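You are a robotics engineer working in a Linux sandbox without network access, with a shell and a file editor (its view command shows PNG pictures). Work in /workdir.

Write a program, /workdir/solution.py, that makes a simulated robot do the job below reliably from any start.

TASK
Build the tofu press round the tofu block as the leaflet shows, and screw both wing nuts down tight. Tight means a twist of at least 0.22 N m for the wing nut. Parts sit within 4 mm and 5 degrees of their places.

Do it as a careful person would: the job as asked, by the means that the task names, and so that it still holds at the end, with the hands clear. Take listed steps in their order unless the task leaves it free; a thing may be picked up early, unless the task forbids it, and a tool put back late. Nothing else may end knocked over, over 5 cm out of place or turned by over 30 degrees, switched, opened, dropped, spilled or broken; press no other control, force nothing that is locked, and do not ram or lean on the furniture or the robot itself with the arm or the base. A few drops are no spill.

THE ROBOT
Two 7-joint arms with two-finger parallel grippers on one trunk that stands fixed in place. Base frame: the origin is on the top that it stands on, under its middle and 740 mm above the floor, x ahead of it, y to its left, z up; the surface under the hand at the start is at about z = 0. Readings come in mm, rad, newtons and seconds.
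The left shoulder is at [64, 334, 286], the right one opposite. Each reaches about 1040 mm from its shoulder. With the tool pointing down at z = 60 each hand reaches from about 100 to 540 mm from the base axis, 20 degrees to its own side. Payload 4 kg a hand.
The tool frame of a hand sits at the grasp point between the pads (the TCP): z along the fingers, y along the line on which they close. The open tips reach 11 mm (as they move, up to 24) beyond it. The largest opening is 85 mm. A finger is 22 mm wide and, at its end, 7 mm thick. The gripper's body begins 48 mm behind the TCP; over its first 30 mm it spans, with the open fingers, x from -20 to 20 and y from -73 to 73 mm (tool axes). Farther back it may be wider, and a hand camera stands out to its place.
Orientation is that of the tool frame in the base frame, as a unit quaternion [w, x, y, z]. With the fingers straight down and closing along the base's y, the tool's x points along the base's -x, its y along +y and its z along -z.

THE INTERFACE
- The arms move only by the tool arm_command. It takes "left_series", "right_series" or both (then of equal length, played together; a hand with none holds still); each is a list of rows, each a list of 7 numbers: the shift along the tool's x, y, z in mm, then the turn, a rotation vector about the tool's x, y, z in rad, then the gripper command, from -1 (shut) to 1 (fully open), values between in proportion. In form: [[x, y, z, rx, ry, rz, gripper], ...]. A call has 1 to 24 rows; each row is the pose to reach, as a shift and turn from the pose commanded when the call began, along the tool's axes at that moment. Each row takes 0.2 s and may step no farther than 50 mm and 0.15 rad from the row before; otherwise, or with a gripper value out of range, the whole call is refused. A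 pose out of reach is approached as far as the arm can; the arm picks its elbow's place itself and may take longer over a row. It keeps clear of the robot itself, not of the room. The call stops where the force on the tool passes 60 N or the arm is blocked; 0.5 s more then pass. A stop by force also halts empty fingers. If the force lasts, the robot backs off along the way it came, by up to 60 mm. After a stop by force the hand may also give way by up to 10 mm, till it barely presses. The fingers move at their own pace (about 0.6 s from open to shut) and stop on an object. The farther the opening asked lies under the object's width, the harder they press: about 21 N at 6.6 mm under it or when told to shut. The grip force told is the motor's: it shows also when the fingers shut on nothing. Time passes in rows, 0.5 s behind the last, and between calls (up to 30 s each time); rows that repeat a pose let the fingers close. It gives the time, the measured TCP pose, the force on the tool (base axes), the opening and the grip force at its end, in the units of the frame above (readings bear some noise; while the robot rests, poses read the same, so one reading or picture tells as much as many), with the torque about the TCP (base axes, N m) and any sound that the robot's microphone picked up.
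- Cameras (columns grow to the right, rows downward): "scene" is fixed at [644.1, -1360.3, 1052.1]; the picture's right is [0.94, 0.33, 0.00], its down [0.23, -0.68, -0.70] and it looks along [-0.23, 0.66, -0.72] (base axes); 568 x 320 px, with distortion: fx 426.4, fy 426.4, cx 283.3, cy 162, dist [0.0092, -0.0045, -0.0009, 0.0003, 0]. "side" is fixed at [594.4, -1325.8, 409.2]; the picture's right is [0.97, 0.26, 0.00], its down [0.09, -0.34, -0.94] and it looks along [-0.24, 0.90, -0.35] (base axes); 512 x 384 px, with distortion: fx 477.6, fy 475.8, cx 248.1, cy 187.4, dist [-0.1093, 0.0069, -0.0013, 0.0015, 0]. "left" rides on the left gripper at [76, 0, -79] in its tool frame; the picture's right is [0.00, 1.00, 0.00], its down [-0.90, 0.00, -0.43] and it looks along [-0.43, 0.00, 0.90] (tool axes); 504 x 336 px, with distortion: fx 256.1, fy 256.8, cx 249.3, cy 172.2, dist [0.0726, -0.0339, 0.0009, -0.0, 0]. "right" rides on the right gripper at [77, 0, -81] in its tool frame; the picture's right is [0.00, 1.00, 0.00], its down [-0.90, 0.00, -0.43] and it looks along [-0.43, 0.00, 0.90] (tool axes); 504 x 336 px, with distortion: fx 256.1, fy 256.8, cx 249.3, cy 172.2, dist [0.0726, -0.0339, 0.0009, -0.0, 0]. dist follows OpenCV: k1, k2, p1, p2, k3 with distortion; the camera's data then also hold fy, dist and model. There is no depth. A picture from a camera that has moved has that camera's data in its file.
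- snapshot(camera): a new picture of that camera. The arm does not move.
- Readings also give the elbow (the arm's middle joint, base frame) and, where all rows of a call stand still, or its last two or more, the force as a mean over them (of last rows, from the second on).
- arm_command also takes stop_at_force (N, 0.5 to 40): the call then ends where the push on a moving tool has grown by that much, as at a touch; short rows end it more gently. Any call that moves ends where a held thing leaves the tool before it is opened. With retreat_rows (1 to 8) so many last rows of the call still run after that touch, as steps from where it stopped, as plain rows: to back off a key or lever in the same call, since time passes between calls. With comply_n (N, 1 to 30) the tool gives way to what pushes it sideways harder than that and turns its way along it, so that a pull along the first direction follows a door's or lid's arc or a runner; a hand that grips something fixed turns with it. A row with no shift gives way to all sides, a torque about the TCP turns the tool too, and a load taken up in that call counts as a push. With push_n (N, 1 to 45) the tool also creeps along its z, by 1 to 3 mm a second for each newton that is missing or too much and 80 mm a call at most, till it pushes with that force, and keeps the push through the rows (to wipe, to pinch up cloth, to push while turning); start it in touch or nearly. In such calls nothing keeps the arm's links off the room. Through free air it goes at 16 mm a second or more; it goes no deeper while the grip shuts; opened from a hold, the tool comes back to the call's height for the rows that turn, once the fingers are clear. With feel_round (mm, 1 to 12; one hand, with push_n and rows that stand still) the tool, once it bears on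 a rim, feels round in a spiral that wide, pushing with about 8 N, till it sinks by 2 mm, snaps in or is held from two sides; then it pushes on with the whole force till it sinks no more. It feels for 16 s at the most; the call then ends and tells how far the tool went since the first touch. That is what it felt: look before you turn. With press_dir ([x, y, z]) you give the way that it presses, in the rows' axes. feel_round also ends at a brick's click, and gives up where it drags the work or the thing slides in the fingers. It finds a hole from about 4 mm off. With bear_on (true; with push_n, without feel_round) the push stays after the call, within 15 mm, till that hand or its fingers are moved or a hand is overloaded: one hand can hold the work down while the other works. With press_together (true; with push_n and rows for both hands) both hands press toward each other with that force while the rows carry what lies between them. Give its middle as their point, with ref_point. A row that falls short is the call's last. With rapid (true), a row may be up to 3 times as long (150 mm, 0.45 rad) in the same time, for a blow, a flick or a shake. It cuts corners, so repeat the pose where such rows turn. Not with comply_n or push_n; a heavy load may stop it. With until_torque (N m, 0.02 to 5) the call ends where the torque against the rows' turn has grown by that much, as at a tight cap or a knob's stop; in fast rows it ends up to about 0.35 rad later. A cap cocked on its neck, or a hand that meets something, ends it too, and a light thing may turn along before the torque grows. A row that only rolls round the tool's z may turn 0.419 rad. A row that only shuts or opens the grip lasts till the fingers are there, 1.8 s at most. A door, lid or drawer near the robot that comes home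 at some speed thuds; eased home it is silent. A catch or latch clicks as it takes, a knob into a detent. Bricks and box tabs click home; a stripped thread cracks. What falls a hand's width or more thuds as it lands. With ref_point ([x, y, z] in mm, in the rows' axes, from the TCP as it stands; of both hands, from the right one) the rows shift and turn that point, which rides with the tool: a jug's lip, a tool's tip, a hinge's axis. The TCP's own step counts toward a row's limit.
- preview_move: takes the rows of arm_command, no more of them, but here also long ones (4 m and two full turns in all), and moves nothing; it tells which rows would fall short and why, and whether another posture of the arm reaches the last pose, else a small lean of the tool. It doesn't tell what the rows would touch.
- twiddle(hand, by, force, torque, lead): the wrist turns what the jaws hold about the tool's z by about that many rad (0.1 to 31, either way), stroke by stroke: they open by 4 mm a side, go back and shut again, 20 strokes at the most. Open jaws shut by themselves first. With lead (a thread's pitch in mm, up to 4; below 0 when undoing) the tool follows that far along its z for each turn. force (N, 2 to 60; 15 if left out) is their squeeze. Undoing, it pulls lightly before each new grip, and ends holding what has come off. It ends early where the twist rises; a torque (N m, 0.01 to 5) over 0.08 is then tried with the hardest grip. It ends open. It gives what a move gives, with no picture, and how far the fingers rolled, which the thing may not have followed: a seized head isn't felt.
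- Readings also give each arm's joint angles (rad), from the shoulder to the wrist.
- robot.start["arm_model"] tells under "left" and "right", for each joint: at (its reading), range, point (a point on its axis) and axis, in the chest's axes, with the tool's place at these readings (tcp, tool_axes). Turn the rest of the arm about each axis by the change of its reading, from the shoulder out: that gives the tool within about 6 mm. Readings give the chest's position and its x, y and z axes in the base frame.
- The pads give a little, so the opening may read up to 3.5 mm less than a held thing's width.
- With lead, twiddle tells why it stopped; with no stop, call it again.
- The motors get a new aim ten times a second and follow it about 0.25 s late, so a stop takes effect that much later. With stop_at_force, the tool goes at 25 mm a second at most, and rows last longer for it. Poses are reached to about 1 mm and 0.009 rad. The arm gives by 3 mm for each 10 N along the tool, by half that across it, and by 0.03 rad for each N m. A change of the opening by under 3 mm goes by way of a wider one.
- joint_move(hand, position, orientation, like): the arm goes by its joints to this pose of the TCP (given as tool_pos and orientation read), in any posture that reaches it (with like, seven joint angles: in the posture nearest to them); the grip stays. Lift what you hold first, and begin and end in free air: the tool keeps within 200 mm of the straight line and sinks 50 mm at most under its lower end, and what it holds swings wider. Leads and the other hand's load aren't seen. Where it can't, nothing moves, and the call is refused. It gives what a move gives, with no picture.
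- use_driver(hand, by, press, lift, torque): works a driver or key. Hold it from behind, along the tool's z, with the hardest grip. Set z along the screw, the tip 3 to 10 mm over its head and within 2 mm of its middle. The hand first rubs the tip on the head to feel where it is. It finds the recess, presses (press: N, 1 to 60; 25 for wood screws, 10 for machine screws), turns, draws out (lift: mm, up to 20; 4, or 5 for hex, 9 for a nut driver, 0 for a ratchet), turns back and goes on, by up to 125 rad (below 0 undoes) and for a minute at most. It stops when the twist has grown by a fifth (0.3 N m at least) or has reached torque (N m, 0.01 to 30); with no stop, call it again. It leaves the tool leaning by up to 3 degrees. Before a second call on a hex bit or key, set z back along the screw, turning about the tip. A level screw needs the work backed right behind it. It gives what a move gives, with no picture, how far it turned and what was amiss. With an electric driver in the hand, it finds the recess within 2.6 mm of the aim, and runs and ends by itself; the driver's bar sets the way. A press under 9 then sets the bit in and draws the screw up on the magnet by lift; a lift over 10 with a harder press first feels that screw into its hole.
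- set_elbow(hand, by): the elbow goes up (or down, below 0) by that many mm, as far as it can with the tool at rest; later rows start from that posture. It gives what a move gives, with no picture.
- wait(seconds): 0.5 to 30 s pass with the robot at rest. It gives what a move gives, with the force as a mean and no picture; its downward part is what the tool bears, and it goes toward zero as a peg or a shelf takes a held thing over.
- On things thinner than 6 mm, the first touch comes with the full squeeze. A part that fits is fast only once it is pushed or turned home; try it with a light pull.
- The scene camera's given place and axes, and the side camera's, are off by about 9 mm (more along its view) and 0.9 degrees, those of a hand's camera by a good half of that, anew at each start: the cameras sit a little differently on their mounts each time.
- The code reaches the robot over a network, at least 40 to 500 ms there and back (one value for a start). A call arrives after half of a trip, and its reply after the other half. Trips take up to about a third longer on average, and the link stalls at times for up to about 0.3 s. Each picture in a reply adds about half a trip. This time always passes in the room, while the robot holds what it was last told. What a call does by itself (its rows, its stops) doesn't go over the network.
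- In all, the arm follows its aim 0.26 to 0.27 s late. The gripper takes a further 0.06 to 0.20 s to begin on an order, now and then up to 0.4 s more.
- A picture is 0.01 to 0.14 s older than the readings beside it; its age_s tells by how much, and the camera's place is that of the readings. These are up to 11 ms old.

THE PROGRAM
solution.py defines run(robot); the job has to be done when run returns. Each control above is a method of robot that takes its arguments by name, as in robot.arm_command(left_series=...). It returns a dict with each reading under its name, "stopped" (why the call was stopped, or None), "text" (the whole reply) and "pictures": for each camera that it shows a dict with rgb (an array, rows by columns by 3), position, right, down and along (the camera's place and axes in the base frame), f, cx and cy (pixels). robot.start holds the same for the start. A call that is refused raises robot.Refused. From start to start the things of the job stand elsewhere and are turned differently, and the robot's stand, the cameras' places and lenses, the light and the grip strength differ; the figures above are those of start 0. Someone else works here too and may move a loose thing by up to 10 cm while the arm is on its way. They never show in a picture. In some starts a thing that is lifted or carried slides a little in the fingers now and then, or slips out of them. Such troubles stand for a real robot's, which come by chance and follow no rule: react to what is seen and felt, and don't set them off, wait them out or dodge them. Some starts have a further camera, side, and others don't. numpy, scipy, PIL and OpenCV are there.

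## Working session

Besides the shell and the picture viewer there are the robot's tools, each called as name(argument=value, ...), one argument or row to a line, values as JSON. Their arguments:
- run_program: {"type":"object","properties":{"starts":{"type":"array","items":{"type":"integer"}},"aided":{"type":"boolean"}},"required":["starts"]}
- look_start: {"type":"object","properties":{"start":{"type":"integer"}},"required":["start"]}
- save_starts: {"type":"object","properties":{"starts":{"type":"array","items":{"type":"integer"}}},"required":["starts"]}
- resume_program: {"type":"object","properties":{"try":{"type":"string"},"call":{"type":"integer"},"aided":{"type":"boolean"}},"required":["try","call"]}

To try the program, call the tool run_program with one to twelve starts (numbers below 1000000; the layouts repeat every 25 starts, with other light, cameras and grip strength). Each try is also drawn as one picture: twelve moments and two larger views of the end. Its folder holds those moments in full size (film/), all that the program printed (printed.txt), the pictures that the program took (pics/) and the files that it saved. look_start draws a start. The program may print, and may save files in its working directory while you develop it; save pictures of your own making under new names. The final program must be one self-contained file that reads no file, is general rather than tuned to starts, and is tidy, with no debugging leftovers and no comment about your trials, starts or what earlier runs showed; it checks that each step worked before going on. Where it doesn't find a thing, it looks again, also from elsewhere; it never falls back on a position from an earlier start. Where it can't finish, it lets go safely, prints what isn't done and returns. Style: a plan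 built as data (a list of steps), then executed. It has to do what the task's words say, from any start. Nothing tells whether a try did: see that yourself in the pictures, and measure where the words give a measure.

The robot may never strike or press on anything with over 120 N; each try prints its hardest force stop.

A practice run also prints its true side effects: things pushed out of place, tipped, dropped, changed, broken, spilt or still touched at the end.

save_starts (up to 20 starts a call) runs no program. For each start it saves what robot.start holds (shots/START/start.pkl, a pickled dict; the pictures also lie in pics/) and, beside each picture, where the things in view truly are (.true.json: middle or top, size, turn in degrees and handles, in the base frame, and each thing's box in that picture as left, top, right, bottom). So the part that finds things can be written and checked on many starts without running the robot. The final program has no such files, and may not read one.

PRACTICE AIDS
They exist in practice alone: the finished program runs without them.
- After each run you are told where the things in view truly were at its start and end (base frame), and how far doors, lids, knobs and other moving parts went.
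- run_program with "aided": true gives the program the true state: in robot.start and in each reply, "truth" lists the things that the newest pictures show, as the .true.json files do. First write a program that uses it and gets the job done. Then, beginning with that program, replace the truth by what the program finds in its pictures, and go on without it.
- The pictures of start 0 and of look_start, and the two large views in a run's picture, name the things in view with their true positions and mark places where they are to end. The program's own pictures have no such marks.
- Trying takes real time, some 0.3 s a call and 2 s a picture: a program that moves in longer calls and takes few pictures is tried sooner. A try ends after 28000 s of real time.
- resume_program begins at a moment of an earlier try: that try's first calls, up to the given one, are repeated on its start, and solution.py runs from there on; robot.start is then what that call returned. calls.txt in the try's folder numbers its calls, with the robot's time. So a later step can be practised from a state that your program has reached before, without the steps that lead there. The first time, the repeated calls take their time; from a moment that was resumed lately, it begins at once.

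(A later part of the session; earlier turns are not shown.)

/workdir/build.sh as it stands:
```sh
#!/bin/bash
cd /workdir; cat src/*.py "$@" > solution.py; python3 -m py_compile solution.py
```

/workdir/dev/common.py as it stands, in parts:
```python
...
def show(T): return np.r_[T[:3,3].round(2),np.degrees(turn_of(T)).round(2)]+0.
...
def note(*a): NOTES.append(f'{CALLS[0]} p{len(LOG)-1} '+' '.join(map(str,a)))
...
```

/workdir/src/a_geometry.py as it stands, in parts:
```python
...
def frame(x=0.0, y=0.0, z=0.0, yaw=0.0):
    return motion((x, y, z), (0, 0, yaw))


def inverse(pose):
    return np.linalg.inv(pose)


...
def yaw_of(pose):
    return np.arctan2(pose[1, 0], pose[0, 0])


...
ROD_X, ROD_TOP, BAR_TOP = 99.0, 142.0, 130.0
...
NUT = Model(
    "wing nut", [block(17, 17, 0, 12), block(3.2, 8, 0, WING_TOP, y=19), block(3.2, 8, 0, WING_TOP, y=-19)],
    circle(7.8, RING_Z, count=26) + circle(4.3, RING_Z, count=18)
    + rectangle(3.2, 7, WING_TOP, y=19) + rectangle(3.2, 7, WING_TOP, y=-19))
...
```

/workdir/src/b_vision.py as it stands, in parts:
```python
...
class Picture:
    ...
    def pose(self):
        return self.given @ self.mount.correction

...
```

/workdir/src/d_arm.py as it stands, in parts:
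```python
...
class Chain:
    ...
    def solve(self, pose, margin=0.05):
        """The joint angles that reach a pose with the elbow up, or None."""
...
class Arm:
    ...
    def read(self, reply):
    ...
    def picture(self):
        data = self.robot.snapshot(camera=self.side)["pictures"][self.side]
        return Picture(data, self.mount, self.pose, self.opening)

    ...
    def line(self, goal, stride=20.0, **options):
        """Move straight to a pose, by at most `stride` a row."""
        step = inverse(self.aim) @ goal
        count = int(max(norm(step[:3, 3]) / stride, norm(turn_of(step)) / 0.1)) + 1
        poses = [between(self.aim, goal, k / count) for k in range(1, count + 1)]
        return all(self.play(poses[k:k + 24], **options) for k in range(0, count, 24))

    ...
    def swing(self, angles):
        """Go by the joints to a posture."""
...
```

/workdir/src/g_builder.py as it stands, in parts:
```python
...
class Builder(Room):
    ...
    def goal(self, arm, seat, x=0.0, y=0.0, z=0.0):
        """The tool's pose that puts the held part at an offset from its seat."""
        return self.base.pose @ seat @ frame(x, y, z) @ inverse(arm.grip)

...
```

```bash
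cd /workdir && cat src/b_vision.py
```

```text
# ---------------------------------------------------------------- pictures

ON_TABLE = (30, 30, 1e-3, 1e-6, 1e-6, 0.5)      # how freely a fit may shift and turn a body
MOUNT_PLAY = (8, 8, 8, 0.012, 0.012, 0.012)
TABLE_TONES = (-0.32, 0.02, 4.6)


class Mount:
    """The correction from a camera's given place to its true one."""

    def __init__(self):
        self.correction, self.known = np.eye(4), False


class Picture:
    """A camera's picture with its lens and place; for a hand camera also the tool's state."""

    def __init__(self, data, mount, tool=None, opening=None):
        self.data, self.mount, self.tool, self.opening = data, mount, tool, opening
        self.rgb = np.asarray(data["rgb"], np.float32)
        self.light = (self.rgb / 200) ** 2.2
        self.focal = np.array([data["f"], data.get("fy", data["f"])])
        self.given = camera_pose(data)

    @property
    def pose(self):
        return self.given @ self.mount.correction

    def project(self, points):
        """The pixels of points; those out of the lens's range come out far off the picture."""
        local = apply(inverse(self.pose), points)
        depth = np.maximum(local[..., 2], 1e-3)
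        x, y = np.clip(local[..., 0] / depth, -1.3, 1.3), np.clip(local[..., 1] / depth, -1.0, 1.0)
        k1, k2, p1, p2, k3 = self.data.get("dist", np.zeros(5))
        r = x * x + y * y
        gain = 1 + r * (k1 + r * (k2 + r * k3))
        bent = np.stack([x * gain + 2 * p1 * x * y + p2 * (r + 2 * x * x),
                         y * gain + 2 * p2 * x * y + p1 * (r + 2 * y * y)], -1)
        return bent * self.focal + (self.data["cx"], self.data["cy"])

    @cached_property
    def tones(self):
        """Per pixel, against the table top: how much redder, how much yellower and how much brighter it is."""
        red, green, blue = np.log(cv2.GaussianBlur(self.rgb, (0, 0), 0.7) + 6).transpose(2, 0, 1)
        tones = np.dstack([red - green, green - blue, green])
        table = (tones[..., 0] < -0.16) & (green > 3.7)
        return tones - np.float32(np.median(tones[table], 0) if table.mean() > 0.01 else TABLE_TONES)

    @cached_property
    def tabletop(self):
        """Per pixel, from 0 to 1, how much it looks like the bare table."""
        return np.clip(1.5 - 5 * self.tones[..., 0], 0, 1)

    def covered(self, pose, boxes, grow=0.0):
        """A mask of the pixels that boxes cover."""
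        mask = np.zeros(self.rgb.shape[:2], np.uint8)
        for pixels in self.project(apply(pose, [corners_of(box, grow) for box in boxes])):
            cv2.fillConvexPoly(mask, cv2.convexHull(np.rint(8 * pixels).astype(np.int32)), 1, shift=3)
        return mask

    @cached_property
    def unblocked(self):
        """A mask of the pixels that the hand's own fingers leave free."""
        mask = np.pad(np.ones(np.subtract(self.rgb.shape[:2], 8), np.uint8), 4)
        if self.tool is not None:
            fingers = [box for box in finger_boxes(round(self.opening)) if box[5] > -55]
            mask &= 1 - self.covered(self.tool, fingers, 0.5 if self.mount.known else 9.0)
        return mask

    def edges_of(self, body, others):
        """The body's edge samples that show clear of each other, with their pixels and normals."""
        edges, eye = body.model.edges, self.pose[:3, 3]
        points = apply(body.pose, edges[:, :3])
        pixels = self.project(points)
        along = self.project(apply(body.pose, edges[:, :3] + edges[:, 3:])) - pixels
        scale = norm(along) + 1e-9
        keep = (sample(self.unblocked, pixels, cv2.INTER_NEAREST) > 0) & (scale * norm(points - eye) > 60)
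        for other in {body, *others}:
            if other.model is not LEAFLET or other is not body:
                keep[keep] = ~hidden(points[keep], eye, other.pose, other.model.boxes, -0.45 if other is body else -0.1)
        edges, pixels, scale, along = edges[keep], pixels[keep], scale[keep], (along / scale[:, None])[keep]
        normals = along[:, ::-1] * (1, -1)
        across = np.abs(normals @ pixels.T - (normals * pixels).sum(1)[:, None])
        beside = np.abs(along @ pixels.T - (along * pixels).sum(1)[:, None])
        offset = edges[:, None, :3] - edges[None, :, :3]
        distinct = norm(np.cross(offset, edges[:, None, 3:])) > 2.5
        twins = (across < 2.2) & (beside < 1 + 0.6 * EDGE_SPACING * scale[:, None]) & (np.abs(along @ along.T) > 0.97)
        return edges[:, :3], pixels, normals, ~(twins & distinct).any(1)

    def contrast(self, pixels, normals, offsets):
        """How steeply the light changes at offsets along the normals, and how strong that looks there."""
        centres = pixels[:, None] + normals[:, None] * offsets[:, None]
        step, side = 0.75 * normals[:, None], normals[:, None, ::-1] * (1, -1)
        ahead, behind = (sum(sample(self.light, centres + way * step + k * side, cv2.INTER_CUBIC) for k in (-1, 0, 1)) / 3
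                         for way in (1, -1))
        steepness = norm(ahead - behind)
        return steepness, 64 * steepness / np.maximum((ahead + behind).mean(2) / 2, 0.0063) ** 0.77

    def slopes(self, pose, points, normals):
        """How far edge pixels move along their normals as a frame that carries them, and as the camera, moves."""
        relative, points = inverse(self.pose) @ pose, apply(inverse(pose), points)
        local = apply(relative, points)
        pull = normals * self.focal / local[:, 2:]
        pull = np.column_stack([pull, -(pull * local[:, :2]).sum(1) / local[:, 2]])
        own = pull @ relative[:3, :3]
        return np.hstack([own, np.cross(points, own)]), -np.hstack([pull, np.cross(local, pull)])

    def nearest_edges(self, pixels, normals, reach):
        """For each pixel the offset of the likeliest edge within reach, and whether there is one."""
        offsets = np.arange(-reach - 0.25, reach + 0.3, 0.25)
        steepness, strength = self.contrast(pixels, normals, offsets)
        before, middle, after = steepness[:, :-2], steepness[:, 1:-1], steepness[:, 2:]
        merit = strength[:, 1:-1] * ((middle > before) & (middle >= after)) * np.exp(-(offsets[1:-1] / reach) ** 2)
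        best = np.arange(len(pixels)), merit.argmax(1)
        fine = 0.125 * (before - after)[best] / np.minimum((before - 2 * middle + after)[best], -1e-9)
        return offsets[1:-1][best[1]] + np.clip(fine, -0.25, 0.25), merit[best] > 7


def camera_pose(data):
    axes = np.column_stack([data["right"], data["down"], data["along"]])
    return motion(data["position"], turn_of(axes))


def sample(image, pixels, method=cv2.INTER_LINEAR):
    shape = pixels.shape[:-1] + image.shape[2:]
    if pixels.size == 0:
        return np.zeros(shape, image.dtype)
    grid = pixels.reshape(len(pixels), -1, 2).astype(np.float32)
    return cv2.remap(image, grid, None, method).reshape(shape)


def sightings(pictures, body, others):
    """For each picture, the edges that it should show of a body and its load; the points in the base frame."""
    for picture, part in product(pictures, [body, *body.load]):
        points, *rest = picture.edges_of(part, [body, *body.load, *others])
        if len(points):
            yield picture, apply(part.pose, points), *rest


def snap(pictures, body, others, reach, swing, plane=None):
    """Shift and turn a body, on the table or in the x-y plane of a given frame, to where its edges show best."""
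    origin = frame(*body.pose[:3, 3], yaw_of(body.pose)) if plane is None else plane
    shifts = np.linspace(-reach, reach, 21)
    moves = np.array(list(product(shifts, shifts, np.linspace(-swing, swing, 13))), np.float32)
    offsets = np.arange(-40, 40.1)
    merit = np.zeros(len(moves))
    for picture, points, pixels, normals, _ in sightings(pictures, body, others):
        slopes = picture.slopes(origin, points, normals)[0][:, (0, 1, 5)].astype(np.float32)
        spread = max(0.5, 0.05 * reach * np.median(norm(slopes[:, :2])))
        strength = cv2.GaussianBlur(np.minimum(picture.contrast(pixels, normals, offsets)[1], 45), (9, 1), spread)
        filled = sum(picture.covered(other.pose, other.model.boxes) for other in {body, *body.load, *others})
        ahead, behind = (sample(filled, pixels + way * normals, cv2.INTER_NEAREST) > 0 for way in (3, -3))
        bare = sample(picture.tabletop - 0.5, pixels[:, None] + normals[:, None] * offsets[:, None])
        border = cv2.filter2D(bare, -1, np.sign(np.arange(-10, 11.0))[None])
        strength += 4 * border * (1.0 * behind - ahead)[:, None]
        strength = cv2.resize(strength, (243, len(points)), interpolation=cv2.INTER_CUBIC)
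        index = np.clip(3 * slopes @ moves.T + 121.5, 0, 242).astype(np.intp)
        merit += np.take_along_axis(strength, index, 1).sum(0)
    if merit.any():
        x, y, yaw = moves[np.argmax(merit * (1 - 0.02 * norm(moves / (reach, reach, swing))))]
        body.move(origin @ frame(x, y, 0, yaw) @ inverse(origin) @ body.pose)


def fit(pictures, bodies, others, play=ON_TABLE, pivot=np.eye(4), mount=None, reaches=(3, 2, 1.5)):
    """Refine the poses of bodies, and a camera's mount if given, from the edges in pictures.

    `play` is how far each body may be off in the six ways to move about `pivot`, a frame within its own.
    """
    stiffness = 1 / np.array(list(play) * len(bodies) + list(MOUNT_PLAY)) ** 2
    moved = np.zeros(len(stiffness))
    for reach in reaches:
        rows, misses, trust = [], [], []
        for index, body in enumerate(bodies):
            for picture, points, pixels, normals, clear in sightings(pictures, body, [*bodies, *others]):
                offsets, found = picture.nearest_edges(pixels, normals, reach)
                of_body, of_camera = picture.slopes(body.pose @ pivot, points, normals)
                row = np.zeros((len(points), len(moved)))
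                row[:, 6 * index:6 * index + 6] = of_body
                row[:, -6:] = of_camera * (picture.mount is mount)
                rows.append(row)
                misses.append(offsets)
                trust.append(found * np.where(clear, 1, 0.1))
        if not rows:
            return
        rows, misses, trust, step = np.vstack(rows), np.concatenate(misses), np.concatenate(trust), 0 * moved
        for scale in np.geomspace(reach, max(0.3, reach / 6), 8):
            weighted = rows.T * trust / (1 + ((misses - rows @ step) / scale) ** 2)
            step = np.linalg.solve(weighted @ rows + np.diag(stiffness), weighted @ misses - stiffness * moved)
        moved += step
        for body, move in zip(bodies, step.reshape(-1, 6)):
            body.move(body.pose @ pivot @ motion(move[:3], move[3:]) @ inverse(pivot))
        if mount is not None:
            mount.correction = mount.correction @ motion(step[-6:-3], step[-3:])


def support(pictures, body, others):
    """The share of a body's visible edges that the pictures show where they should be."""
    hits = total = 0
    for picture, points, pixels, normals, clear in sightings(pictures, body, others):
        offsets, found = picture.nearest_edges(pixels, normals, 3.0)
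        slack = 0.6 + 0.3 * picture.focal[0] / norm(points - picture.pose[:3, 3])
        hits += np.sum(found & (np.abs(offsets) < slack + ~clear))
        total += len(points)
    return hits / max(total, 15)


def calibrate(pictures, bodies, others):
    """Find a camera's mount from its pictures of the same bodies; the first of them has to show in all."""
    mount, lead, start = pictures[0].mount, bodies[0], bodies[0].pose
    marks, seen = lead.model.edges[::12, :3], []
    for picture in pictures:
        lead.move(start)
        snap([picture], lead, others, 30, 0.08)
        fit([picture], [lead], others, (30, 30, 8, 0.01, 0.01, 0.5), reaches=(5, 4, 3, 2))
        seen.append(picture.project(apply(lead.pose, marks)))

    def misses(values):
        mount.correction = motion(values[:3], values[3:6])
        lead.move(start @ frame(*values[6:8], 0, values[8]))
        offsets = [picture.project(apply(lead.pose, marks)) - pixels for picture, pixels in zip(pictures, seen)]
        return np.append(0.3 * np.ravel(offsets), values[:6] / MOUNT_PLAY)

    misses(least_squares(misses, np.zeros(9), x_scale=(*MOUNT_PLAY, 8, 8, 0.02), loss="soft_l1").x)
    mount.known = True
    for body in bodies[1:]:
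        snap(pictures, body, others, 5 if body.model in (LONG, SHORT) else 20, 0.1)
    fit(pictures, bodies, others, mount=mount, reaches=(3, 2, 1.5, 1.5))
```

```bash
cd /workdir && cat src/d_arm.py src/e_room.py
```

```text
# -------------------------------------------------------------------- arms

LINK_RADIUS = 52.0
GIVE = 0.3              # mm that the arm yields for each newton


class Chain:
    """The kinematics of one arm."""

    def __init__(self, model, chest):
        self.range = np.array(model["range"], float)
        self.points = apply(chest, model["point"])
        self.axes = np.array(model["axis"]) @ chest[:3, :3].T
        self.axes /= norm(self.axes)[:, None]
        self.tool = chest @ motion(model["tcp"], turn_of(np.array(model["tool_axes"]).T))
        self.points, self.axes, self.tool = self.forward(-np.array(model["at"]))
        self.shoulder = np.append(self.points[0, :2], self.points[1, 2])
        self.upper, self.lower, self.hand = np.diff([*self.points[(1, 3, 5), 2], self.tool[2, 3]])
        self.senses = np.where(np.arange(7) % 2, 1, np.sign(self.axes[:, 2]))

    def forward(self, angles):
        """A point on each joint, each joint's axis and the tool's pose."""
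        rotation, shift, points, axes = np.eye(3), np.zeros(3), [], []
        for point, axis, angle in zip(self.points, self.axes, angles):
            points.append(rotation @ point + shift)
            axes.append(rotation @ axis)
            rotation = rotation @ turn(axis * angle)
            shift = points[-1] - rotation @ point
        pose = np.eye(4)
        pose[:3, :3], pose[:3, 3] = rotation, shift
        return np.array(points), np.array(axes), pose @ self.tool

    def solve(self, pose, margin=0.05):
        """The joint angles that reach a pose with the elbow up, or None."""
        wrist = pose[:3, 3] - self.hand * pose[:3, 2] - self.shoulder
        span = norm(wrist)
        cosine = (span ** 2 - self.upper ** 2 - self.lower ** 2) / (2 * self.upper * self.lower)
        if not -0.9 < cosine < 0.965 or norm(wrist[:2]) < 120:
            return None
        heading, bend = np.arctan2(wrist[1], wrist[0]), np.arccos(cosine)
        lean = np.arccos(wrist[2] / span) - np.arctan2(self.lower * np.sin(bend), self.upper + self.lower * cosine)
        hand = (turn((0, 0, heading)) @ turn((0, lean + bend, 0))).T @ pose[:3, :3] @ self.tool[:3, :3].T
        angles = self.senses * (heading, lean, 0, bend, np.arctan2(hand[1, 2], hand[0, 2]),
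                                np.arccos(np.clip(hand[2, 2], -1, 1)), np.arctan2(hand[2, 1], -hand[2, 0]))
        if angles[5] < 0.25 or abs(angles[4]) > 1.9:
            return None
        free = [0, 1, 3, 4, 5, 6]
        for _ in range(2):
            points, axes, tool = self.forward(angles)
            slopes = np.hstack([np.cross(axes, tool[:3, 3] - points), axes]).T
            miss = np.append(pose[:3, 3] - tool[:3, 3], cv2.Rodrigues(pose[:3, :3] @ tool[:3, :3].T)[0])
            angles[free] += np.linalg.solve(slopes[:, free], miss)
        angles = wrap(angles)
        inside = (angles > self.range[:, 0] + margin) & (angles < self.range[:, 1] - margin)
        return angles if inside.all() else None


class Arm:
    """One arm: its readings, its plain moves, its fingers and its camera."""

    def __init__(self, robot, side):
        self.robot, self.side = robot, side
        chest = motion(robot.start["chest position"], turn_of(np.array(robot.start["chest axes"]).T))
        self.chain = Chain(robot.start["arm_model"][side], chest)
        self.mount = Mount()
        self.held = self.grip = None        # the body in the fingers, and its pose in the tool frame
        self.read(robot.start)
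        self.aim, self.width = self.pose, FULL_OPENING
        self.camera = inverse(self.pose) @ camera_pose(robot.start["pictures"][side])

    def read(self, reply):
        def reading(name):
            return np.array(reply[f"{self.side}_{name}"], float)

        self.pose = motion(reading("tool_pos"), Rotation.from_quat(np.roll(reading("orientation"), -1)).as_rotvec())
        self.angles, self.opening = reading("joint angles"), float(reading("opening"))
        self.force, self.moment = reading("contact_force"), reading("moment")
        self.stopped, self.text = reply["stopped"], reply["text"]

    def picture(self):
        data = self.robot.snapshot(camera=self.side)["pictures"][self.side]
        return Picture(data, self.mount, self.pose, self.opening)

    def links(self, angles):
        """Spheres that stand for the links between shoulder and hand."""
        points, _, tool = self.chain.forward(angles)
        joints = [(2 * points[1] + points[3]) / 3, *points[3:6], apply(tool, (0, 0, -175))]
        centres = np.vstack([np.linspace(a, b, 5) for a, b in zip(joints, joints[1:])])
        return np.column_stack([centres, np.full(len(centres), LINK_RADIUS)])

    def spheres(self, angles, spacing=16.0):
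        """Spheres that stand for the links, the hand and what it holds."""
        tool = self.chain.forward(angles)[2]
        parts = [self.links(angles), placed(tool, hand_spheres(round(self.opening), spacing))]
        if self.held:
            parts.append(placed(tool @ self.grip, self.held.model.spheres(spacing)))
        return np.vstack(parts)

    def play(self, poses, **options):
        """Run one call through tool poses. Tells whether it ran to its end."""
        steps = [inverse(self.aim) @ pose for pose in poses]
        grip = float(np.clip(2 * self.width / FULL_OPENING - 1, -1, 1))
        rows = [[*step[:3, 3].tolist(), *turn_of(step).tolist(), grip] for step in steps]
        self.read(self.robot.arm_command(**{f"{self.side}_series": rows}, **options))
        if not self.stopped:
            crept = self.pose[2, 3] - GIVE * self.force[2] - poses[-1][2, 3]
            self.aim = raised(poses[-1], crept if "push_n" in options else 0)
        elif "row's line" in str(self.stopped):
            way = [between(a, b, share) for a, b in zip([self.aim, *poses], poses) for share in np.linspace(0, 1, 30)]
            self.aim = min(way, key=lambda pose: distance(pose, self.pose))
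        else:
            self.aim = self.pose
        if distance(self.aim, self.pose) > 6:
            self.aim = self.pose
        return not self.stopped

    def line(self, goal, stride=20.0, **options):
        """Move straight to a pose, by at most `stride` a row."""
        step = inverse(self.aim) @ goal
        count = int(max(norm(step[:3, 3]) / stride, norm(turn_of(step)) / 0.1)) + 1
        poses = [between(self.aim, goal, k / count) for k in range(1, count + 1)]
        return all(self.play(poses[k:k + 24], **options) for k in range(0, count, 24))

    def press(self, poses, force, **options):
        """Go through poses while pushing straight down."""
        return self.play(poses, push_n=force, press_dir=(-self.aim[2, :3]).tolist(), **options)

    def fingers(self, width):
        self.width = width
        self.play([self.aim] * 2)

    def swing(self, angles):
        """Go by the joints to a posture."""
        goal = self.chain.forward(angles)[2]
        orientation = np.roll(Rotation.from_matrix(goal[:3, :3]).as_quat(), 1)
        try:
            self.read(self.robot.joint_move(hand=self.side, position=goal[:3, 3].tolist(),
                                            orientation=orientation.tolist(), like=angles.tolist()))
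        except self.robot.Refused as refusal:
            raise Trouble(f"the {self.side} arm refused a move: {refusal}") from refusal
        self.aim = self.pose if self.stopped else goal
        if self.stopped:
            raise Trouble(f"the {self.side} arm was stopped: {self.stopped}")


# ------------------------------------------------------------ moving about

PASSING_GAP = 16.0
CRUISE = ROD_TOP + 22       # what travels stays above this height
PARKED = (0, -0.1, 0, 0.6, 0, 0.5, 0)


class Room:
    """What stands on and round the table, and moves of the arms that keep clear of it."""

    def __init__(self, robot):
        self.robot = robot
        self.arms = [Arm(robot, side) for side in ("right", "left")]
        self.homes = {arm: arm.pose for arm in self.arms}
        self.parked = set()
        self.things = []
        self.table = Body(TABLE, frame())
        self.fixtures = [Body(TRUNK, frame())] + [Body(PEDESTAL, frame(*arm.chain.shoulder[:2])) for arm in self.arms]
        self.walls = []

    def other(self, arm):
        return self.arms[1 - self.arms.index(arm)]

    def obstacles(self, *but):
        return [body for body in self.things + self.fixtures + self.walls if body not in but]

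    def free(self, arm, start, end):
        """Whether the arm can go by its joints from one posture to another."""
        other = self.other(arm)
        beside = other.spheres(other.angles, 45.0)
        obstacles = self.obstacles(arm.held) + [self.table]
        count = int(np.abs((end - start) * (750, 750, 400, 450, 350, 380, 130)).sum() / 28) + 1
        for share in sorted(np.linspace(0, 1, count), key=lambda s: (s * 4.0001) % 1):
            spheres = arm.spheres(start + share * (end - start))
            if clearance(spheres, obstacles, PASSING_GAP) < PASSING_GAP:
                return False
            few = np.vstack([spheres[:20], spheres[20::9]])
            if (cdist(few[:, :3], beside[:, :3]) - few[:, 3:] - beside[:, 3]).min() < 35:
                return False
        return True

    @staticmethod
    def lifted(arm, pose, angles, level):
        """The pose and posture straight above a pose, as near to a level as the arm reaches."""
        for height in np.arange(level - pose[2, 3], 1, -15.0):
            higher = arm.chain.solve(raised(pose, height))
            if higher is not None and abs(higher[6] - angles[6]) < 1.5:
                return raised(pose, height), higher
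        return pose, angles

    def route(self, arm, start, angles, goal):
        """The lowest way to a goal: a pose to rise to, and the postures to go through before sinking."""
        end = arm.chain.solve(goal)
        if end is None:
            return None
        hang = max(pose[2, 3] - arm.spheres(posture)[:, 2].min() for pose, posture in ((start, angles), (goal, end)))
        for level in np.arange(np.clip(min(start[2, 3], goal[2, 3]), CRUISE + hang, 420), 430, 30):
            top, first = self.lifted(arm, start, angles, level)
            last = self.lifted(arm, goal, end, level)[1]
            if not (self.free(arm, first, first) and self.free(arm, last, last)):
                continue
            if self.free(arm, first, last):
                return top, [last]
            via = arm.chain.forward((first + last) / 2)[2]
            outward = via[:2, 3] - arm.chain.shoulder[:2]
            via[:3, 3] = *(via[:2, 3] - outward * (1 - np.clip(norm(outward), 330, 480) / norm(outward))), level + 30
            middle = arm.chain.solve(via)
            if middle is not None and self.free(arm, first, middle) and self.free(arm, middle, last):
                return top, [middle, last]
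        return None

    @staticmethod
    def swing(arm, end):
        """Go by the joints, in pieces that keep the tool near a straight line."""
        start = arm.angles
        path = np.array([arm.chain.forward(angles)[2][:3, 3] for angles in np.linspace(start, end, 7)])
        if norm(path - np.linspace(path[0], path[-1], 7)).max() > 90 or path[:, 2].min() < path[::6, 2].min() - 25:
            Room.swing(arm, (start + end) / 2)
            Room.swing(arm, end)
        else:
            arm.swing(end)

    def travel(self, arm, goal, way=None):
        """Take the tool to a goal: up, across and down."""
        way = way or self.route(arm, arm.pose, arm.angles, goal)
        if way is None:
            raise Trouble(f"the {arm.side} arm has no free way")
        self.parked.discard(arm)
        if way[0][2, 3] > arm.pose[2, 3] + 1 and not arm.line(way[0]):
            raise Trouble(f"the {arm.side} arm was stopped: {arm.stopped}")
        for angles in way[1]:
            self.swing(arm, angles)
        if arm.aim[2, 3] > goal[2, 3] + 1 and not arm.line(goal, stop_at_force=8):
            stopped = arm.stopped
            arm.line(raised(arm.pose, 25))
            raise Trouble(f"the {arm.side} hand met something on its way down: {stopped}")

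    def park(self, arm):
        """Raise an arm over its own foot, out of the other's way."""
        if arm in self.parked:
            return
        outward = self.homes[arm][:2, 3] - arm.chain.shoulder[:2]
        end = np.array(PARKED, float)
        end[0], end[6] = arm.chain.senses[0] * np.arctan2(outward[1], outward[0]), np.clip(arm.angles[6], -2, 2)
        for level in np.arange(arm.pose[2, 3], max(arm.pose[2, 3], 420) + 1, 40):
            top, first = self.lifted(arm, arm.pose, arm.angles, level)
            upright = np.append(first[0], end[1:])
            for postures in ([first, end], [first, upright, end]):
                if all(self.free(arm, a, b) for a, b in zip(postures, postures[1:])):
                    arm.line(top)
                    for angles in postures[1:]:
                        self.swing(arm, angles)
                    self.parked.add(arm)
                    return
        raise Trouble(f"the {arm.side} arm has no free way to stand aside")

    def look(self, arm, target, reach, heading=None, tilt=0.35):
        """Take a picture of a point from a distance, with the camera on the side `heading` if it can be."""
        self.park(self.other(arm))
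        target, choices = np.array(target, float), []
        sight = arm.camera[:3, :3] @ turn((0.13, 0, 0))[:, 2]
        for yaw, lean, back in product(np.arange(-6, 6) * np.pi / 6, (0, -0.3, 0.3, -0.6, 0.65), (1, 1.3, 1.7)):
            pose = frame(yaw=(heading or 0) + yaw) @ FINGERS_DOWN @ motion(rotation=(0, tilt + lean, 0))
            eye = target - pose[:3, :3] @ sight * reach * back
            pose[:3, 3] = eye - pose[:3, :3] @ arm.camera[:3, 3]
            cost = 5 * abs(lean) + 6 * (back - 1)
            angles = arm.chain.solve(pose, 0.12)
            if angles is not None:
                cost += 0.3 * np.abs(angles - arm.angles).max() if heading is None else 1.5 * abs(yaw)
                choices.append((cost, eye, pose, angles))
        for _, eye, pose, angles in sorted(choices, key=lambda choice: choice[0]):
            screens = [body for body in self.obstacles() if body.model.height > 200]
            if any(hidden(target[None], eye, body.pose, body.model.boxes).any() for body in screens):
                continue
            if clearance(placed(pose, hand_spheres(FULL_OPENING, 16.0)), self.obstacles(), PASSING_GAP) < PASSING_GAP:
                continue
            way = self.free(arm, angles, angles) and self.route(arm, arm.pose, arm.angles, pose)
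            if way:
                self.travel(arm, pose, way)
                return arm.picture()
        raise Trouble(f"the {arm.side} camera cannot get a view of {np.round(target)}")
```

```bash
cd /workdir && cat src/f_grasps.py src/g_builder.py
```

```text
# ------------------------------------------------------------------ grasps

Hold = namedtuple("Hold", "width floor offset span squeeze yaw")
Grasp = namedtuple("Grasp", "cost arm hold tool goal")

# Per part: the width held, the lowest the tips go, how far off its middle they may sit, how far
# under the width the fingers are told to shut, and the turn of the hand against the part.
HOLDS = {
    DRAIN: [Hold(57, 3, 0, 24, 12, 0)],
    TOFU: [Hold(52, 8, 0, 18, 4, 0)],
    LONG: [Hold(12, 59.5, -9, 18, 12, 0)],
    SHORT: [Hold(12, 54, 0, 18, 12, 0)],
    LID: [Hold(22, 18, 0, 18, 12, 0), Hold(72, 18, 0, 0, 12, np.pi / 2)],
    BAR: [Hold(30, 2.5, 0, 42, 12, 0)],
    NUT: [Hold(46, 6, 0, 0, 12, 0), Hold(18, 3, 0, 0, 12, np.pi / 2)],
}
FINGER_ROOM = 10        # the fingers come and go this much wider than the part
HOVER = 45.0
AMPLE_GAP, LEAST_GAP = 7.0, 1.5


@lru_cache(None)
def tools_on(model):
    """The ways to set the tool on a part, plainest first: (cost, hold, pose in the part's frame)."""
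    ways = []
    for hold, flip, tilt, lean in product(HOLDS[model], (0, np.pi), np.arange(-5, 6) * 0.13, (0, -0.12, 0.12)):
        for offset in np.arange(-hold.span, hold.span + 1, 6):
            if lean and (offset or model is not NUT):
                continue
            tips = frame(hold.offset + offset + 7 * np.tan(tilt), 0, hold.floor + 11 * abs(np.sin(tilt)) + abs(lean) * hold.width / 2)
            tool = frame(yaw=hold.yaw + flip) @ tips @ FINGERS_DOWN @ motion(rotation=(lean, tilt, 0))
            cost = abs(tilt) * (25 if model is NUT else 4) + abs(offset) / 8 + 40 * abs(lean) + hold.yaw
            ways.append((cost, hold, tool @ frame(z=-tip_reach(hold.width))))
    return sorted(ways, key=lambda way: way[0])


def hand_gap(room, arm, body, hold, pose, rise):
    """The gap round a hand that comes down to a pose from `rise` above; below zero if it cannot."""
    postures = [arm.chain.solve(raised(pose, height), 0.1) for height in (0, rise)]
    if any(angles is None for angles in postures) or abs(postures[0][6] - postures[1][6]) > 1.5:
        return -1
    obstacles = room.obstacles(body)
    tall = [other for other in obstacles if other.model.height > 200]
    opening = hold.width + FINGER_ROOM
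    gap = clearance(np.vstack([placed(pose, hand_spheres(opening, 16.0)), arm.links(postures[0])]), tall, 3 * AMPLE_GAP)
    return clearance(placed(pose, hand_spheres(opening, 6.0)), [b for b in obstacles if b not in tall], gap / 3)


def best_grasp(room, body, goals, rise, arms=None):
    """The plainest grasp with room to take a part from where it is to one of the goals, or None."""
    best = None
    for (cost, hold, tool), arm in product(tools_on(body.model), arms or room.arms):
        cost += 0 if arm.mount.known else 2
        if best and cost >= best.cost:
            continue
        here = hand_gap(room, arm, body, hold, body.pose @ tool, HOVER)
        for goal in goals if here > LEAST_GAP else ():
            there = hand_gap(room, arm, body, hold, goal @ tool, rise)
            if there > LEAST_GAP:
                roll = abs(arm.chain.solve(goal @ tool)[6] - arm.chain.solve(body.pose @ tool)[6])
                total = cost + 14 * (1 / here + 1 / there - 2 / AMPLE_GAP) + 0.05 * roll
                if not best or total < best.cost:
                    best = Grasp(total, arm, hold, tool, goal)
    return best


# ---------------------------------------------------------------- building

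NUDGED = (2, 2, 1e-3, 1e-6, 1e-6, 0.02)
IN_HAND = (3, 0.3, 3, 0.002, 0.03, 0.002)
PAD_PLANE = motion((0, 0, 15), (np.pi / 2, 0, 0))
TOUCH = 4.0
SEATED = 2.5
NUDGES = ((0, 0), (0.8, 0.4), (-0.8, -0.4), (0, 0.9), (0, -0.9), (-0.8, 0.4), (0.8, -0.4))
# A long board's leading outer corner against its seat: ahead, outward, up, roll, pitch, and the rows to get there.
CORNER_FIRST = ((-4, 0.5, 26, 0.16, 0.06, 3), (-4, 0, 10, 0.16, 0.06, 2), (-4, -1.2, 8, 0.16, 0.06, 1),
                (-4, -1.2, 2.5, 0.16, 0.06, 3), (-4, 1.6, 2, 0.16, 0.06, 3), (-4, 1, 2, 0, 0.06, 3),
                (2.2, 0.3, 2, 0, 0.06, 3), (2.2, 0, 1.5, 0, 0, 4))


class Builder(Room):
    """The skills that put the press together."""

    def __init__(self, robot):
        super().__init__(robot)
        self.base = None

    def learn_mount(self, arm, pictures=()):
        """Find where an arm's camera truly sits, from views of the base and what stands beside it."""
        views = (((-60, 0, 20), 300, -0.5, 0.1), ((170, 0, 20), 330, 0, 0.45),
                 ((-40, 0, 20), 330, 0.5, 0.3), ((150, 0, 20), 290, 1, 0.1))
        pictures = [self.look(arm, apply(self.base.pose, target), distance, yaw_of(self.base.pose) + side * np.pi, tilt)
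                    for target, distance, side, tilt in views]
        marks = [self.base] + [body for body in self.things if body.model in (STAND, LONG, SHORT)]
        calibrate(pictures, marks, self.obstacles())
        note("mount", arm.side, show(arm.mount.correction), show(self.base.pose))  #D

    def refit_press(self, picture):
        before = self.base.pose
        fit([picture], [self.base], self.obstacles(), NUDGED)
        seen = support([picture], self.base, self.obstacles())
        if seen < 0.8:
            near = self.base.pose
            snap([picture], self.base, self.obstacles(), 15, 0.1)
            fit([picture], [self.base], self.obstacles())
            note(" base lost", seen)  #D
            if support([picture], self.base, self.obstacles()) < seen + 0.05:
                self.base.move(near)
        note(" base", show(inverse(before) @ self.base.pose)[[0, 1, 5]], round(support([picture], self.base, self.obstacles()), 2))  #D
        if support([picture], self.base, self.obstacles()) < 0.55:
            raise Trouble("the press is not where it was")

    def take(self, body, step):
        def plan():
            turns = np.arange(12) * np.pi / 6 if body.model is NUT else (0, np.pi)
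            return best_grasp(self, body, [self.base.pose @ step.seat @ frame(yaw=yaw) for yaw in turns], step.hover)

        arm = plan().arm
        if not arm.mount.known:
            self.learn_mount(arm)
        far = self.locate(arm, body)
        grasp = plan()
        arm = grasp.arm
        note(" grasp", arm.side, round(grasp.cost, 1), round(np.degrees(np.arccos(-grasp.tool[2, 2]))))  #D
        arm.fingers(grasp.hold.width + FINGER_ROOM)
        self.park(self.other(arm))
        self.travel(arm, raised(body.pose @ grasp.tool, HOVER))
        near = arm.picture()
        before = body.pose  #D
        fit([far, near], [body], self.obstacles())
        note(" near", show(inverse(before) @ body.pose)[[0, 1, 5]], round(support([near], body, self.obstacles()), 2))  #D
        if support([near], body, self.obstacles()) < 0.6:
            raise Trouble(f"the {body.model.name} is not where it was")
        if not arm.line(body.pose @ grasp.tool, 5, stop_at_force=TOUCH):
            raise Trouble(f"the fingers met something beside the {body.model.name}")
        arm.fingers(max(0, grasp.hold.width - grasp.hold.squeeze))
        note(" shut", arm.opening, arm.force)  #D
        arm.held, arm.grip = body, centred(inverse(arm.pose) @ body.pose, inverse(grasp.tool))
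        arm.line(raised(arm.aim, HOVER), 8)
        return grasp

    def check_grip(self, arm):
        body, picture = arm.held, arm.picture()
        guesses = []
        for slide in (0, 4, 8, 12, None):
            body.pose = raised(arm.pose @ arm.grip, -(slide or 0))
            if slide is None:
                snap([picture], body, self.obstacles(), 10, 0.15, arm.pose @ PAD_PLANE)
            fit([picture], [body], self.obstacles(), IN_HAND, inverse(arm.grip), reaches=(5, 3, 2, 1.5))
            guesses.append((support([picture], body, self.obstacles()) + 0.04 * (slide == 0), body.pose))
        seen, body.pose = max(guesses, key=lambda guess: guess[0])
        note(" slip", show(inverse(arm.pose @ arm.grip) @ body.pose), np.round([g[0] for g in guesses], 2), arm.opening)  #D
        arm.grip = inverse(arm.pose) @ body.pose
        self.refit_press(picture)

    def goal(self, arm, seat, x=0.0, y=0.0, z=0.0):
        """The tool's pose that puts the held part at an offset from its seat."""
        return self.base.pose @ seat @ frame(x, y, z) @ inverse(arm.grip)

    @staticmethod
    def proud(arm, seat):
        return (arm.pose @ arm.grip)[2, 3] - seat[2, 3]

    def state(self, word, arm, seat):  #D
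        note(" " + word, show(inverse(self.base.pose @ seat) @ arm.pose @ arm.grip), arm.force, str(arm.stopped)[30:40])  #D

    def lower_in(self, arm, seat, entry):
        """Lower the held part; where it meets a rim, lift it and try a little to the side."""
        if not arm.line(self.goal(arm, seat, z=entry + 4), 4, stop_at_force=3) and self.proud(arm, seat) > entry + 5:
            self.state("early", arm, seat)  #D
            return False
        for x, y in NUDGES:
            arm.line(self.goal(arm, seat, x, y, entry + 4), stop_at_force=TOUCH)
            arm.line(self.goal(arm, seat, x, y, max(entry - 6, -2)), 1, stop_at_force=2.5)
            if 1.5 < self.proud(arm, seat) < entry - 3:
                arm.line(self.goal(arm, seat, x / 2, y / 2, -3), 3, stop_at_force=6)
            self.state("peck", arm, seat)  #D
            if self.proud(arm, seat) < SEATED:
                return True
            arm.line(self.goal(arm, seat, x, y, entry + 4), 4)
        return False

    def slot_in(self, arm, seat, entry):
        """Set one corner of a long board into its groove, slide it to the walls and lower the rest."""
        ahead, outward = np.sign(seat[0, 0]), np.sign(seat[1, 1] * seat[1, 3])
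        corner = motion((82 * ahead, 6 * outward, 0))
        poses = [arm.aim]
        for x, y, z, roll, pitch, rows in CORNER_FIRST:
            lean = motion((ahead * x, outward * y, z), (0, ahead * pitch, 0)) @ motion(rotation=(-outward * roll, 0, 0))
            goal = self.goal(arm, seat @ corner @ lean @ inverse(corner))
            poses += [between(poses[-1], goal, (row + 1) / rows) for row in range(rows)]
        arm.play(poses[1:] + [self.goal(arm, frame(0.7, 0.7, 0.5) @ seat)], stop_at_force=10)
        self.state("in", arm, seat)  #D
        arm.press([arm.aim] * 6, 6)
        self.state("pushed", arm, seat)  #D
        return self.proud(arm, seat) < SEATED

    def set_down(self, step):
        body = next(b for b in self.things if b.model is step.model and b not in self.base.load)
        grasp = self.take(body, step)
        arm, seat = grasp.arm, inverse(self.base.pose) @ grasp.goal
        self.travel(arm, self.goal(arm, seat, z=step.hover))
        for _ in range(4):
            self.check_grip(arm)
            if step.model is NUT:  #D
                return  #D
            arm.swing(arm.chain.solve(self.goal(arm, seat, z=step.hover)))
            if step.insert(self, arm, seat, step.entry):
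                break
            arm.line(raised(arm.aim, step.hover - self.proud(arm, seat)), 4)
        else:
            raise Trouble("does not go in")
        body.pose = self.base.pose @ seat
        arm.fingers(grasp.hold.width + FINGER_ROOM)
        arm.held = None
        arm.line(raised(arm.aim, HOVER), 8)
        picture = self.look(arm, body.middle(), 230)
        self.base.load.append(body)
        self.refit_press(picture)
        fit([picture], [body], self.obstacles())
        note(" set", show(inverse(self.base.pose @ seat) @ body.pose)[[0, 1, 5]], round(support([picture], body, self.obstacles()), 2))  #D


def centred(grip, planned):
    """A part's pose in the tool frame after the pads have squared and centred it."""
    miss = grip @ inverse(planned)
    return motion(miss[:3, 3] * (1, 0, 1), turn_of(miss) * (0, 1, 0)) @ planned


Step = namedtuple("Step", "title skill model seat entry hover insert")

PLAN = [
    Step("drain board onto the dowels", Builder.set_down, DRAIN, frame(z=22), 9, 30, Builder.lower_in),
    Step("tofu onto the drain board", Builder.set_down, TOFU, frame(z=38), 0, 25, Builder.lower_in),
    Step("far long board into its groove", Builder.set_down, LONG, frame(y=36, z=16), 6, 45, Builder.slot_in),
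    Step("near long board into its groove", Builder.set_down, LONG, frame(y=-36, z=16), 6, 45, Builder.slot_in),
    Step("first short board over the long ones", Builder.set_down, SHORT, frame(61, 0, 22, np.pi / 2), 34, 84, Builder.lower_in),
    Step("second short board over the long ones", Builder.set_down, SHORT, frame(-61, 0, 22, np.pi / 2), 34, 84, Builder.lower_in),
    Step("lid onto the tofu", Builder.set_down, LID, frame(z=74), 16, 40, Builder.lower_in),
    Step("cross bar over the rods", Builder.set_down, BAR, frame(z=114), 28, 52, Builder.lower_in),
    Step("first wing nut onto its rod", Builder.set_down, NUT, frame(ROD_X, 0, ROD_TOP), 0, 25, Builder.lower_in),
]
```

```bash
cd /workdir && cat dev/common.py dev/aided.py dev/resume.py dev/x2.py dev/vis.py dev/pv.py
```

```text
import pickle,time,traceback
np.set_printoptions(suppress=True,linewidth=200)
NAMES={'press base':BASE,'tofu press leaflet':LEAFLET,'drain board':DRAIN,'tofu block':TOFU,'long side board':LONG,'short end board':SHORT,'pressing lid':LID,'cross bar':BAR,'wing nut':NUT,'board stand':STAND,'oblong saucer':SAUCER}
def tbody(t):
    m=NAMES[t['name']];return Body(m,frame(*t['centre'][:2],t['foot_top_z'][0],np.radians(t['yaw']+(90 if m in(LONG,SHORT,NUT) else 0))))
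def show(T): return np.r_[T[:3,3].round(2),np.degrees(turn_of(T)).round(2)]+0.
NOTES=[];CALLS=[0];LOG=[]
def note(*a): NOTES.append(f'{CALLS[0]} p{len(LOG)-1} '+' '.join(map(str,a)))
class Spy:
    def __init__(s,r): s.r=r;s.start=r.start;s.Refused=r.Refused
    def __getattr__(s,n):
        def f(**k):
            CALLS[0]+=1;s.last=getattr(s.r,n)(**k);return s.last
        return f
def experiment(shop,arm,state):
    pickle.dump(dict(things=[(b.model.name,b.pose) for b in shop.things],mounts=[a.mount.correction for a in shop.arms],side=arm.side,grip=arm.grip),open('state.pkl','wb'))
def run(robot):
    robot=Spy(robot);room=Builder(robot);TT=[];new=[]
    def addtruth(tr):
        new[:]=tr
        for t in tr:
            if t['name'] in NAMES and not any(u['name']==t['name'] and (u['centre']==t['centre'] or NAMES[t['name']] not in (LONG,SHORT,NUT)) for u in TT) and len(TT)<14: TT.append(t);room.things.append(tbody(t))
    addtruth(robot.start['truth'])
    def pic(self):
        r=self.robot.snapshot(camera=self.side);addtruth(r['truth']);d=r['pictures'][self.side]
        LOG.append((self.side,d,self.pose,self.opening,r['truth'],[(b.model.name,b.pose) for b in room.things]));return Picture(d,self.mount,self.pose,self.opening)
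    Arm.picture=pic
    def locate(arm,body):
        p=room.look(arm,body.middle(),230)
        t=min((tbody(t) for t in new if NAMES.get(t['name']) is body.model),key=lambda b:apart(b.pose,body.pose))
        if apart(t.pose,body.pose)>3: note('MOVED',show(inverse(body.pose)@t.pose))
        body.pose=t.pose;fit([p],[body],room.obstacles());return p
    room.locate=locate
    try:
        middle=np.mean([a.pose[:2,3] for a in room.arms],0)
        for arm in room.arms:
            out=arm.pose[:2,3]-arm.chain.shoulder[:2];spot=arm.chain.shoulder[:2]+out*min(1,450/norm(out))
            arm.line(raised(arm.pose,max(0,320-arm.pose[2,3])))
            away=np.arctan2(*(spot-middle)[::-1])
            q=next(q for q in (arm.chain.solve(frame(*spot,410,away+d)@FINGERS_DOWN,.15) for d in(0,.4,-.4)) if q is not None)
            room.swing(arm,q)
        for arm in room.arms: arm.picture()
        base=room.base=[b for b in room.things if b.model is BASE][0];leaf=[b for b in room.things if b.model is LEAFLET][0]
        sh=apply(inverse(base.pose),[a.chain.shoulder for a in room.arms])
        room.walls=[Body(WALL,base.pose@frame(y=max((inverse(base.pose)@leaf.pose)[1,3]+110,sh[:,1].max()+100)))]
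        arm=room.arms[0];y=yaw_of(base.pose)
        for tg,d,h,t in [((-220,-70,0),470,None,.4),((60,-110,0),470,None,.4),((370,-70,0),470,None,.4)]:
            room.look(arm,apply(base.pose,tg),d,h,t)
        room.learn_mount(arm)
        for step in PLAN:
            note(step.title);step.skill(room,step)
    except Exception: note(traceback.format_exc())
    finally:
        pickle.dump(dict(log=LOG,truth=TT,start=robot.start,mounts={a.side:a.mount.correction for a in room.arms}),open('log.pkl','wb'));open('notes.txt','w').write('\n'.join(NOTES)+'\n')
def restore(robot,run,pic,held=None,width=0):
    L=pickle.load(open(f'/workdir/runs/{run}/log.pkl','rb'));robot=Spy(robot);robot.start=L['start'];room=Builder(robot)
    r=robot.wait(seconds=.5);BY={m.name:m for m in NAMES.values()}
    for a in room.arms:
        a.read(r);a.aim=a.pose;a.mount.correction=L['mounts'][a.side];a.mount.known=not np.allclose(a.mount.correction,np.eye(4));a.width=a.opening
        if a.pose[2,3]>900: room.parked.add(a)
    l=L['log'][pic];room.things=[Body(BY[n],p) for n,p in l[5]];arm=[a for a in room.arms if a.side==l[0]][0]
    room.base=[b for b in room.things if b.model is BASE][0]
    room.base.load=[b for b in room.things if b.pose[2,3]>12]
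    if held:
        near=L['log'][pic-1][2];b=min((b for b in room.things if b.model is held),key=lambda b:apart(b.pose,near))
        tool=min((t for c,h,t in tools_on(held)),key=lambda t:distance(raised(b.pose@t,HOVER),near))
        arm.held,arm.grip,arm.width=b,inverse(tool),width
    def picf(self):
        r=self.robot.snapshot(camera=self.side);d=r['pictures'][self.side]
        LOG.append((self.side,d,self.pose,self.opening,r.get('truth'),[(b.model.name,b.pose) for b in room.things]));return Picture(d,self.mount,self.pose,self.opening)
    Arm.picture=picf
    return room,arm
def run(robot):
    room=None
    try:
        room,arm=restore(robot,*WHERE);trial(room,arm)
    except Exception: note(traceback.format_exc())
    finally:
        open('notes.txt','w').write('\n'.join(NOTES)+'\n')
        if room: pickle.dump(dict(log=LOG,start=room.robot.start,mounts={a.side:a.mount.correction for a in room.arms}),open('log.pkl','wb'))
WHERE=('012_start114',32,SHORT)
def trial(room,arm):
    rng=np.random.default_rng(1);now=inverse(room.base.pose)@arm.pose@arm.grip
    seat=min((frame(61,0,22,y) for y in(-np.pi/2,np.pi/2)),key=lambda s:distance(s,now))
    def state(w): note(w,show(inverse(room.base.pose@seat)@arm.pose@arm.grip),arm.force,(room.base.pose@seat)[:3,:3].T.dot(arm.moment).round(2),str(arm.stopped)[30:40])
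    def proud(): return (arm.pose @ arm.grip)[2, 3] - seat[2, 3]
    for i in range(9):
        room.check_grip(arm)
        e=rng.normal(0,[.3,.3,.002]);note('err',e.round(3))
        def W(dx,dy,z): return room.base.pose@seat@frame(e[0]+dx,e[1]+dy,z,e[2])@inverse(arm.grip)
        arm.swing(arm.chain.solve(W(0,0,74)))
        arm.line(W(0,0,37),4,stop_at_force=3)
        for dx in (0,.7,-.7,1.4,-1.4,0):
            arm.line(W(dx,0,max(37,proud()+2)));arm.line(W(dx,0,28),1,stop_at_force=2);state(f'peck {dx}')
            if proud()<31: break
            z=(arm.aim@arm.grip)[2,3]-22
            arm.press([W(dx,y,z) for y in (0,0,.5,1,1.3,1,.5,0,-.5,-1,-1.3,-1,-.5,0,0)],3);state('  sweep')
            if proud()<31: break
            arm.line(raised(arm.aim,4))
        else: break
        arm.line(W(0,0,-1),3,stop_at_force=6);state('DOWN')
        arm.line(W(0,0,74),5)
import sys,pickle,time;sys.path.insert(0,'/workdir')
import glob
for f in sorted(glob.glob('/workdir/src/*.py')): exec(compile(open(f).read(),f,'exec'))
NAMES={'press base':BASE,'tofu press leaflet':LEAFLET,'drain board':DRAIN,'tofu block':TOFU,'long side board':LONG,'short end board':SHORT,'pressing lid':LID,'cross bar':BAR,'wing nut':NUT,'board stand':STAND,'oblong saucer':SAUCER}
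def tbody(t):
    m=NAMES[t['name']];return Body(m,frame(*t['centre'][:2],t['foot_top_z'][0],np.radians(t['yaw']+(90 if m in(LONG,SHORT,NUT) else 0))))
def draw(p,bodies,k=2,others=()):
    im=cv2.resize(p.rgb[:,:,::-1].astype(np.uint8),None,fx=k,fy=k,interpolation=cv2.INTER_CUBIC)
    for b in bodies:
        pts,px,n,clear=p.edges_of(b,[*bodies,*others])
        for q,c in zip(px,clear): cv2.circle(im,tuple(np.rint(((q+.5)*k-.5)*16).astype(int)),10,(0,255,0) if c else (0,0,255),-1,cv2.LINE_AA,4)
    return im
def show(T): return np.r_[T[:3,3].round(2),np.degrees(turn_of(T)).round(2)]
np.set_printoptions(suppress=True,linewidth=200)
# usage: pv.py run i j k ...   (i+ : draw the model as known at the next picture; i- : no overlay)
exec(open('/workdir/dev/vis.py').read())
BYNAME={m.name:m for m in NAMES.values()}
def load(run):
    d=sorted(glob.glob(f'/workdir/runs/{run}*'))[0] if '_' not in run else f'/workdir/runs/{run}'
    L=pickle.load(open(d+'/log.pkl','rb'));M={}
    for k,v in L['mounts'].items(): M[k]=Mount();M[k].correction=v;M[k].known=not np.allclose(v,np.eye(4))
    return L,[Picture(l[1],M[l[0]],l[2],l[3]) for l in L['log']]
if __name__=='__main__':
    L,P=load(sys.argv[1]);ims=[];n=len(sys.argv)-2;k=2 if n==1 else 1.4 if n<=4 else 1;c=min(n,2) if n<=4 else 3
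    for a in sys.argv[2:]:
        i=int(a.strip('+-t'))
        B=[] if '-' in a else [tbody(t) for t in L['log'][i][4] if t['name'] in NAMES] if 't' in a else [Body(BYNAME[n],p) for n,p in L['log'][min(i+('+' in a),len(P)-1)][5] if n in BYNAME]
        im=draw(P[i],B,k);cv2.putText(im,a,(5,20),0,.6,(0,255,255));ims.append(im)
    while len(ims)%c: ims.append(ims[0]*0)
    cv2.imwrite('/workdir/pics/z.png',np.vstack([np.hstack(ims[i:i+c]) for i in range(0,len(ims),c)]))
```

```bash
cd /workdir && tail -12 runs/015_start13/notes.txt && tail -5 runs/015_start13/calls.txt | cut -c1-250 && cat > dev/x3.py <<'EOF'
WHERE=('015_start13',43,NUT)
def trial(room,arm):
    now=inverse(room.base.pose)@arm.pose@arm.grip
    seat=frame(ROD_X,0,ROD_TOP,yaw_of(now))
    def state(w): note(w,show(inverse(room.base.pose@seat)@arm.pose@arm.grip),arm.force,arm.moment,arm.opening,round(arm.angles[6],2),str(arm.stopped)[:90])
    def tr():
        arm.picture()
        for t in LOG[-1][4]:
            if t['name'] in('wing nut','press base'): note('   T',t['name'],t['centre'],t['foot_top_z'],t['yaw'],{k:v for k,v in t.items() if k not in('name','centre','foot_top_z','yaw','box','size')})
    state('start');tr()
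    arm.swing(arm.chain.solve(room.goal(arm,seat,z=15)))
    arm.line(room.goal(arm,seat,z=-5),1,stop_at_force=2.5);state('touch');tr()
    for k in range(4):
        r=room.robot.twiddle(hand=arm.side,by=12,lead=1.25,force=15);arm.read(r);note(r['text']);state('tw');tr()
    for k in range(3):
        r=room.robot.twiddle(hand=arm.side,by=20,lead=1.25,force=15,torque=.3);arm.read(r);note(r['text']);note({k:v for k,v in r.items() if k not in('text','truth','pictures')});state('tw');tr()
        if r['stopped']: break
EOF
./build.sh dev/common.py dev/resume.py dev/x3.py
```

```text
217 p38  shut 29.9 [-0.1 -0.5  0.3]
221 p39  slip [-0.18  0.14  1.31  0.01  0.24 -0.07] [1.04 1.   0.99 1.   0.96] 29.9
221 p39  base [0.21 0.4  0.12] 0.92
226 p39  peck [ 0.65  0.15  1.11 -0.07  0.27 -0.23] [-0.1 -1.1  1.4]  the force
231 p40  base [-0.27  0.09 -0.17] 0.85
231 p40  set [ 0.15  0.15 -0.12] 0.95
231 p40 first wing nut onto its rod
234 p41  grasp right 0.0 0
239 p42  near [ 0.15 -0.17 -0.35] 0.97
241 p42  shut 46.2 [0.  0.1 0.4]
245 p43  slip [-0.7  -0.08  1.55  0.   -0.4  -0.01] [0.99 0.52 0.29 0.44 0.93] 46.2
245 p43  base [ 0.07 -0.4  -0.04] 0.86
241 625.1 s arm_command
242 627.1 s arm_command
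243 629.3 s arm_command
244 633.1 s joint_move
245 633.4 s snapshot
```

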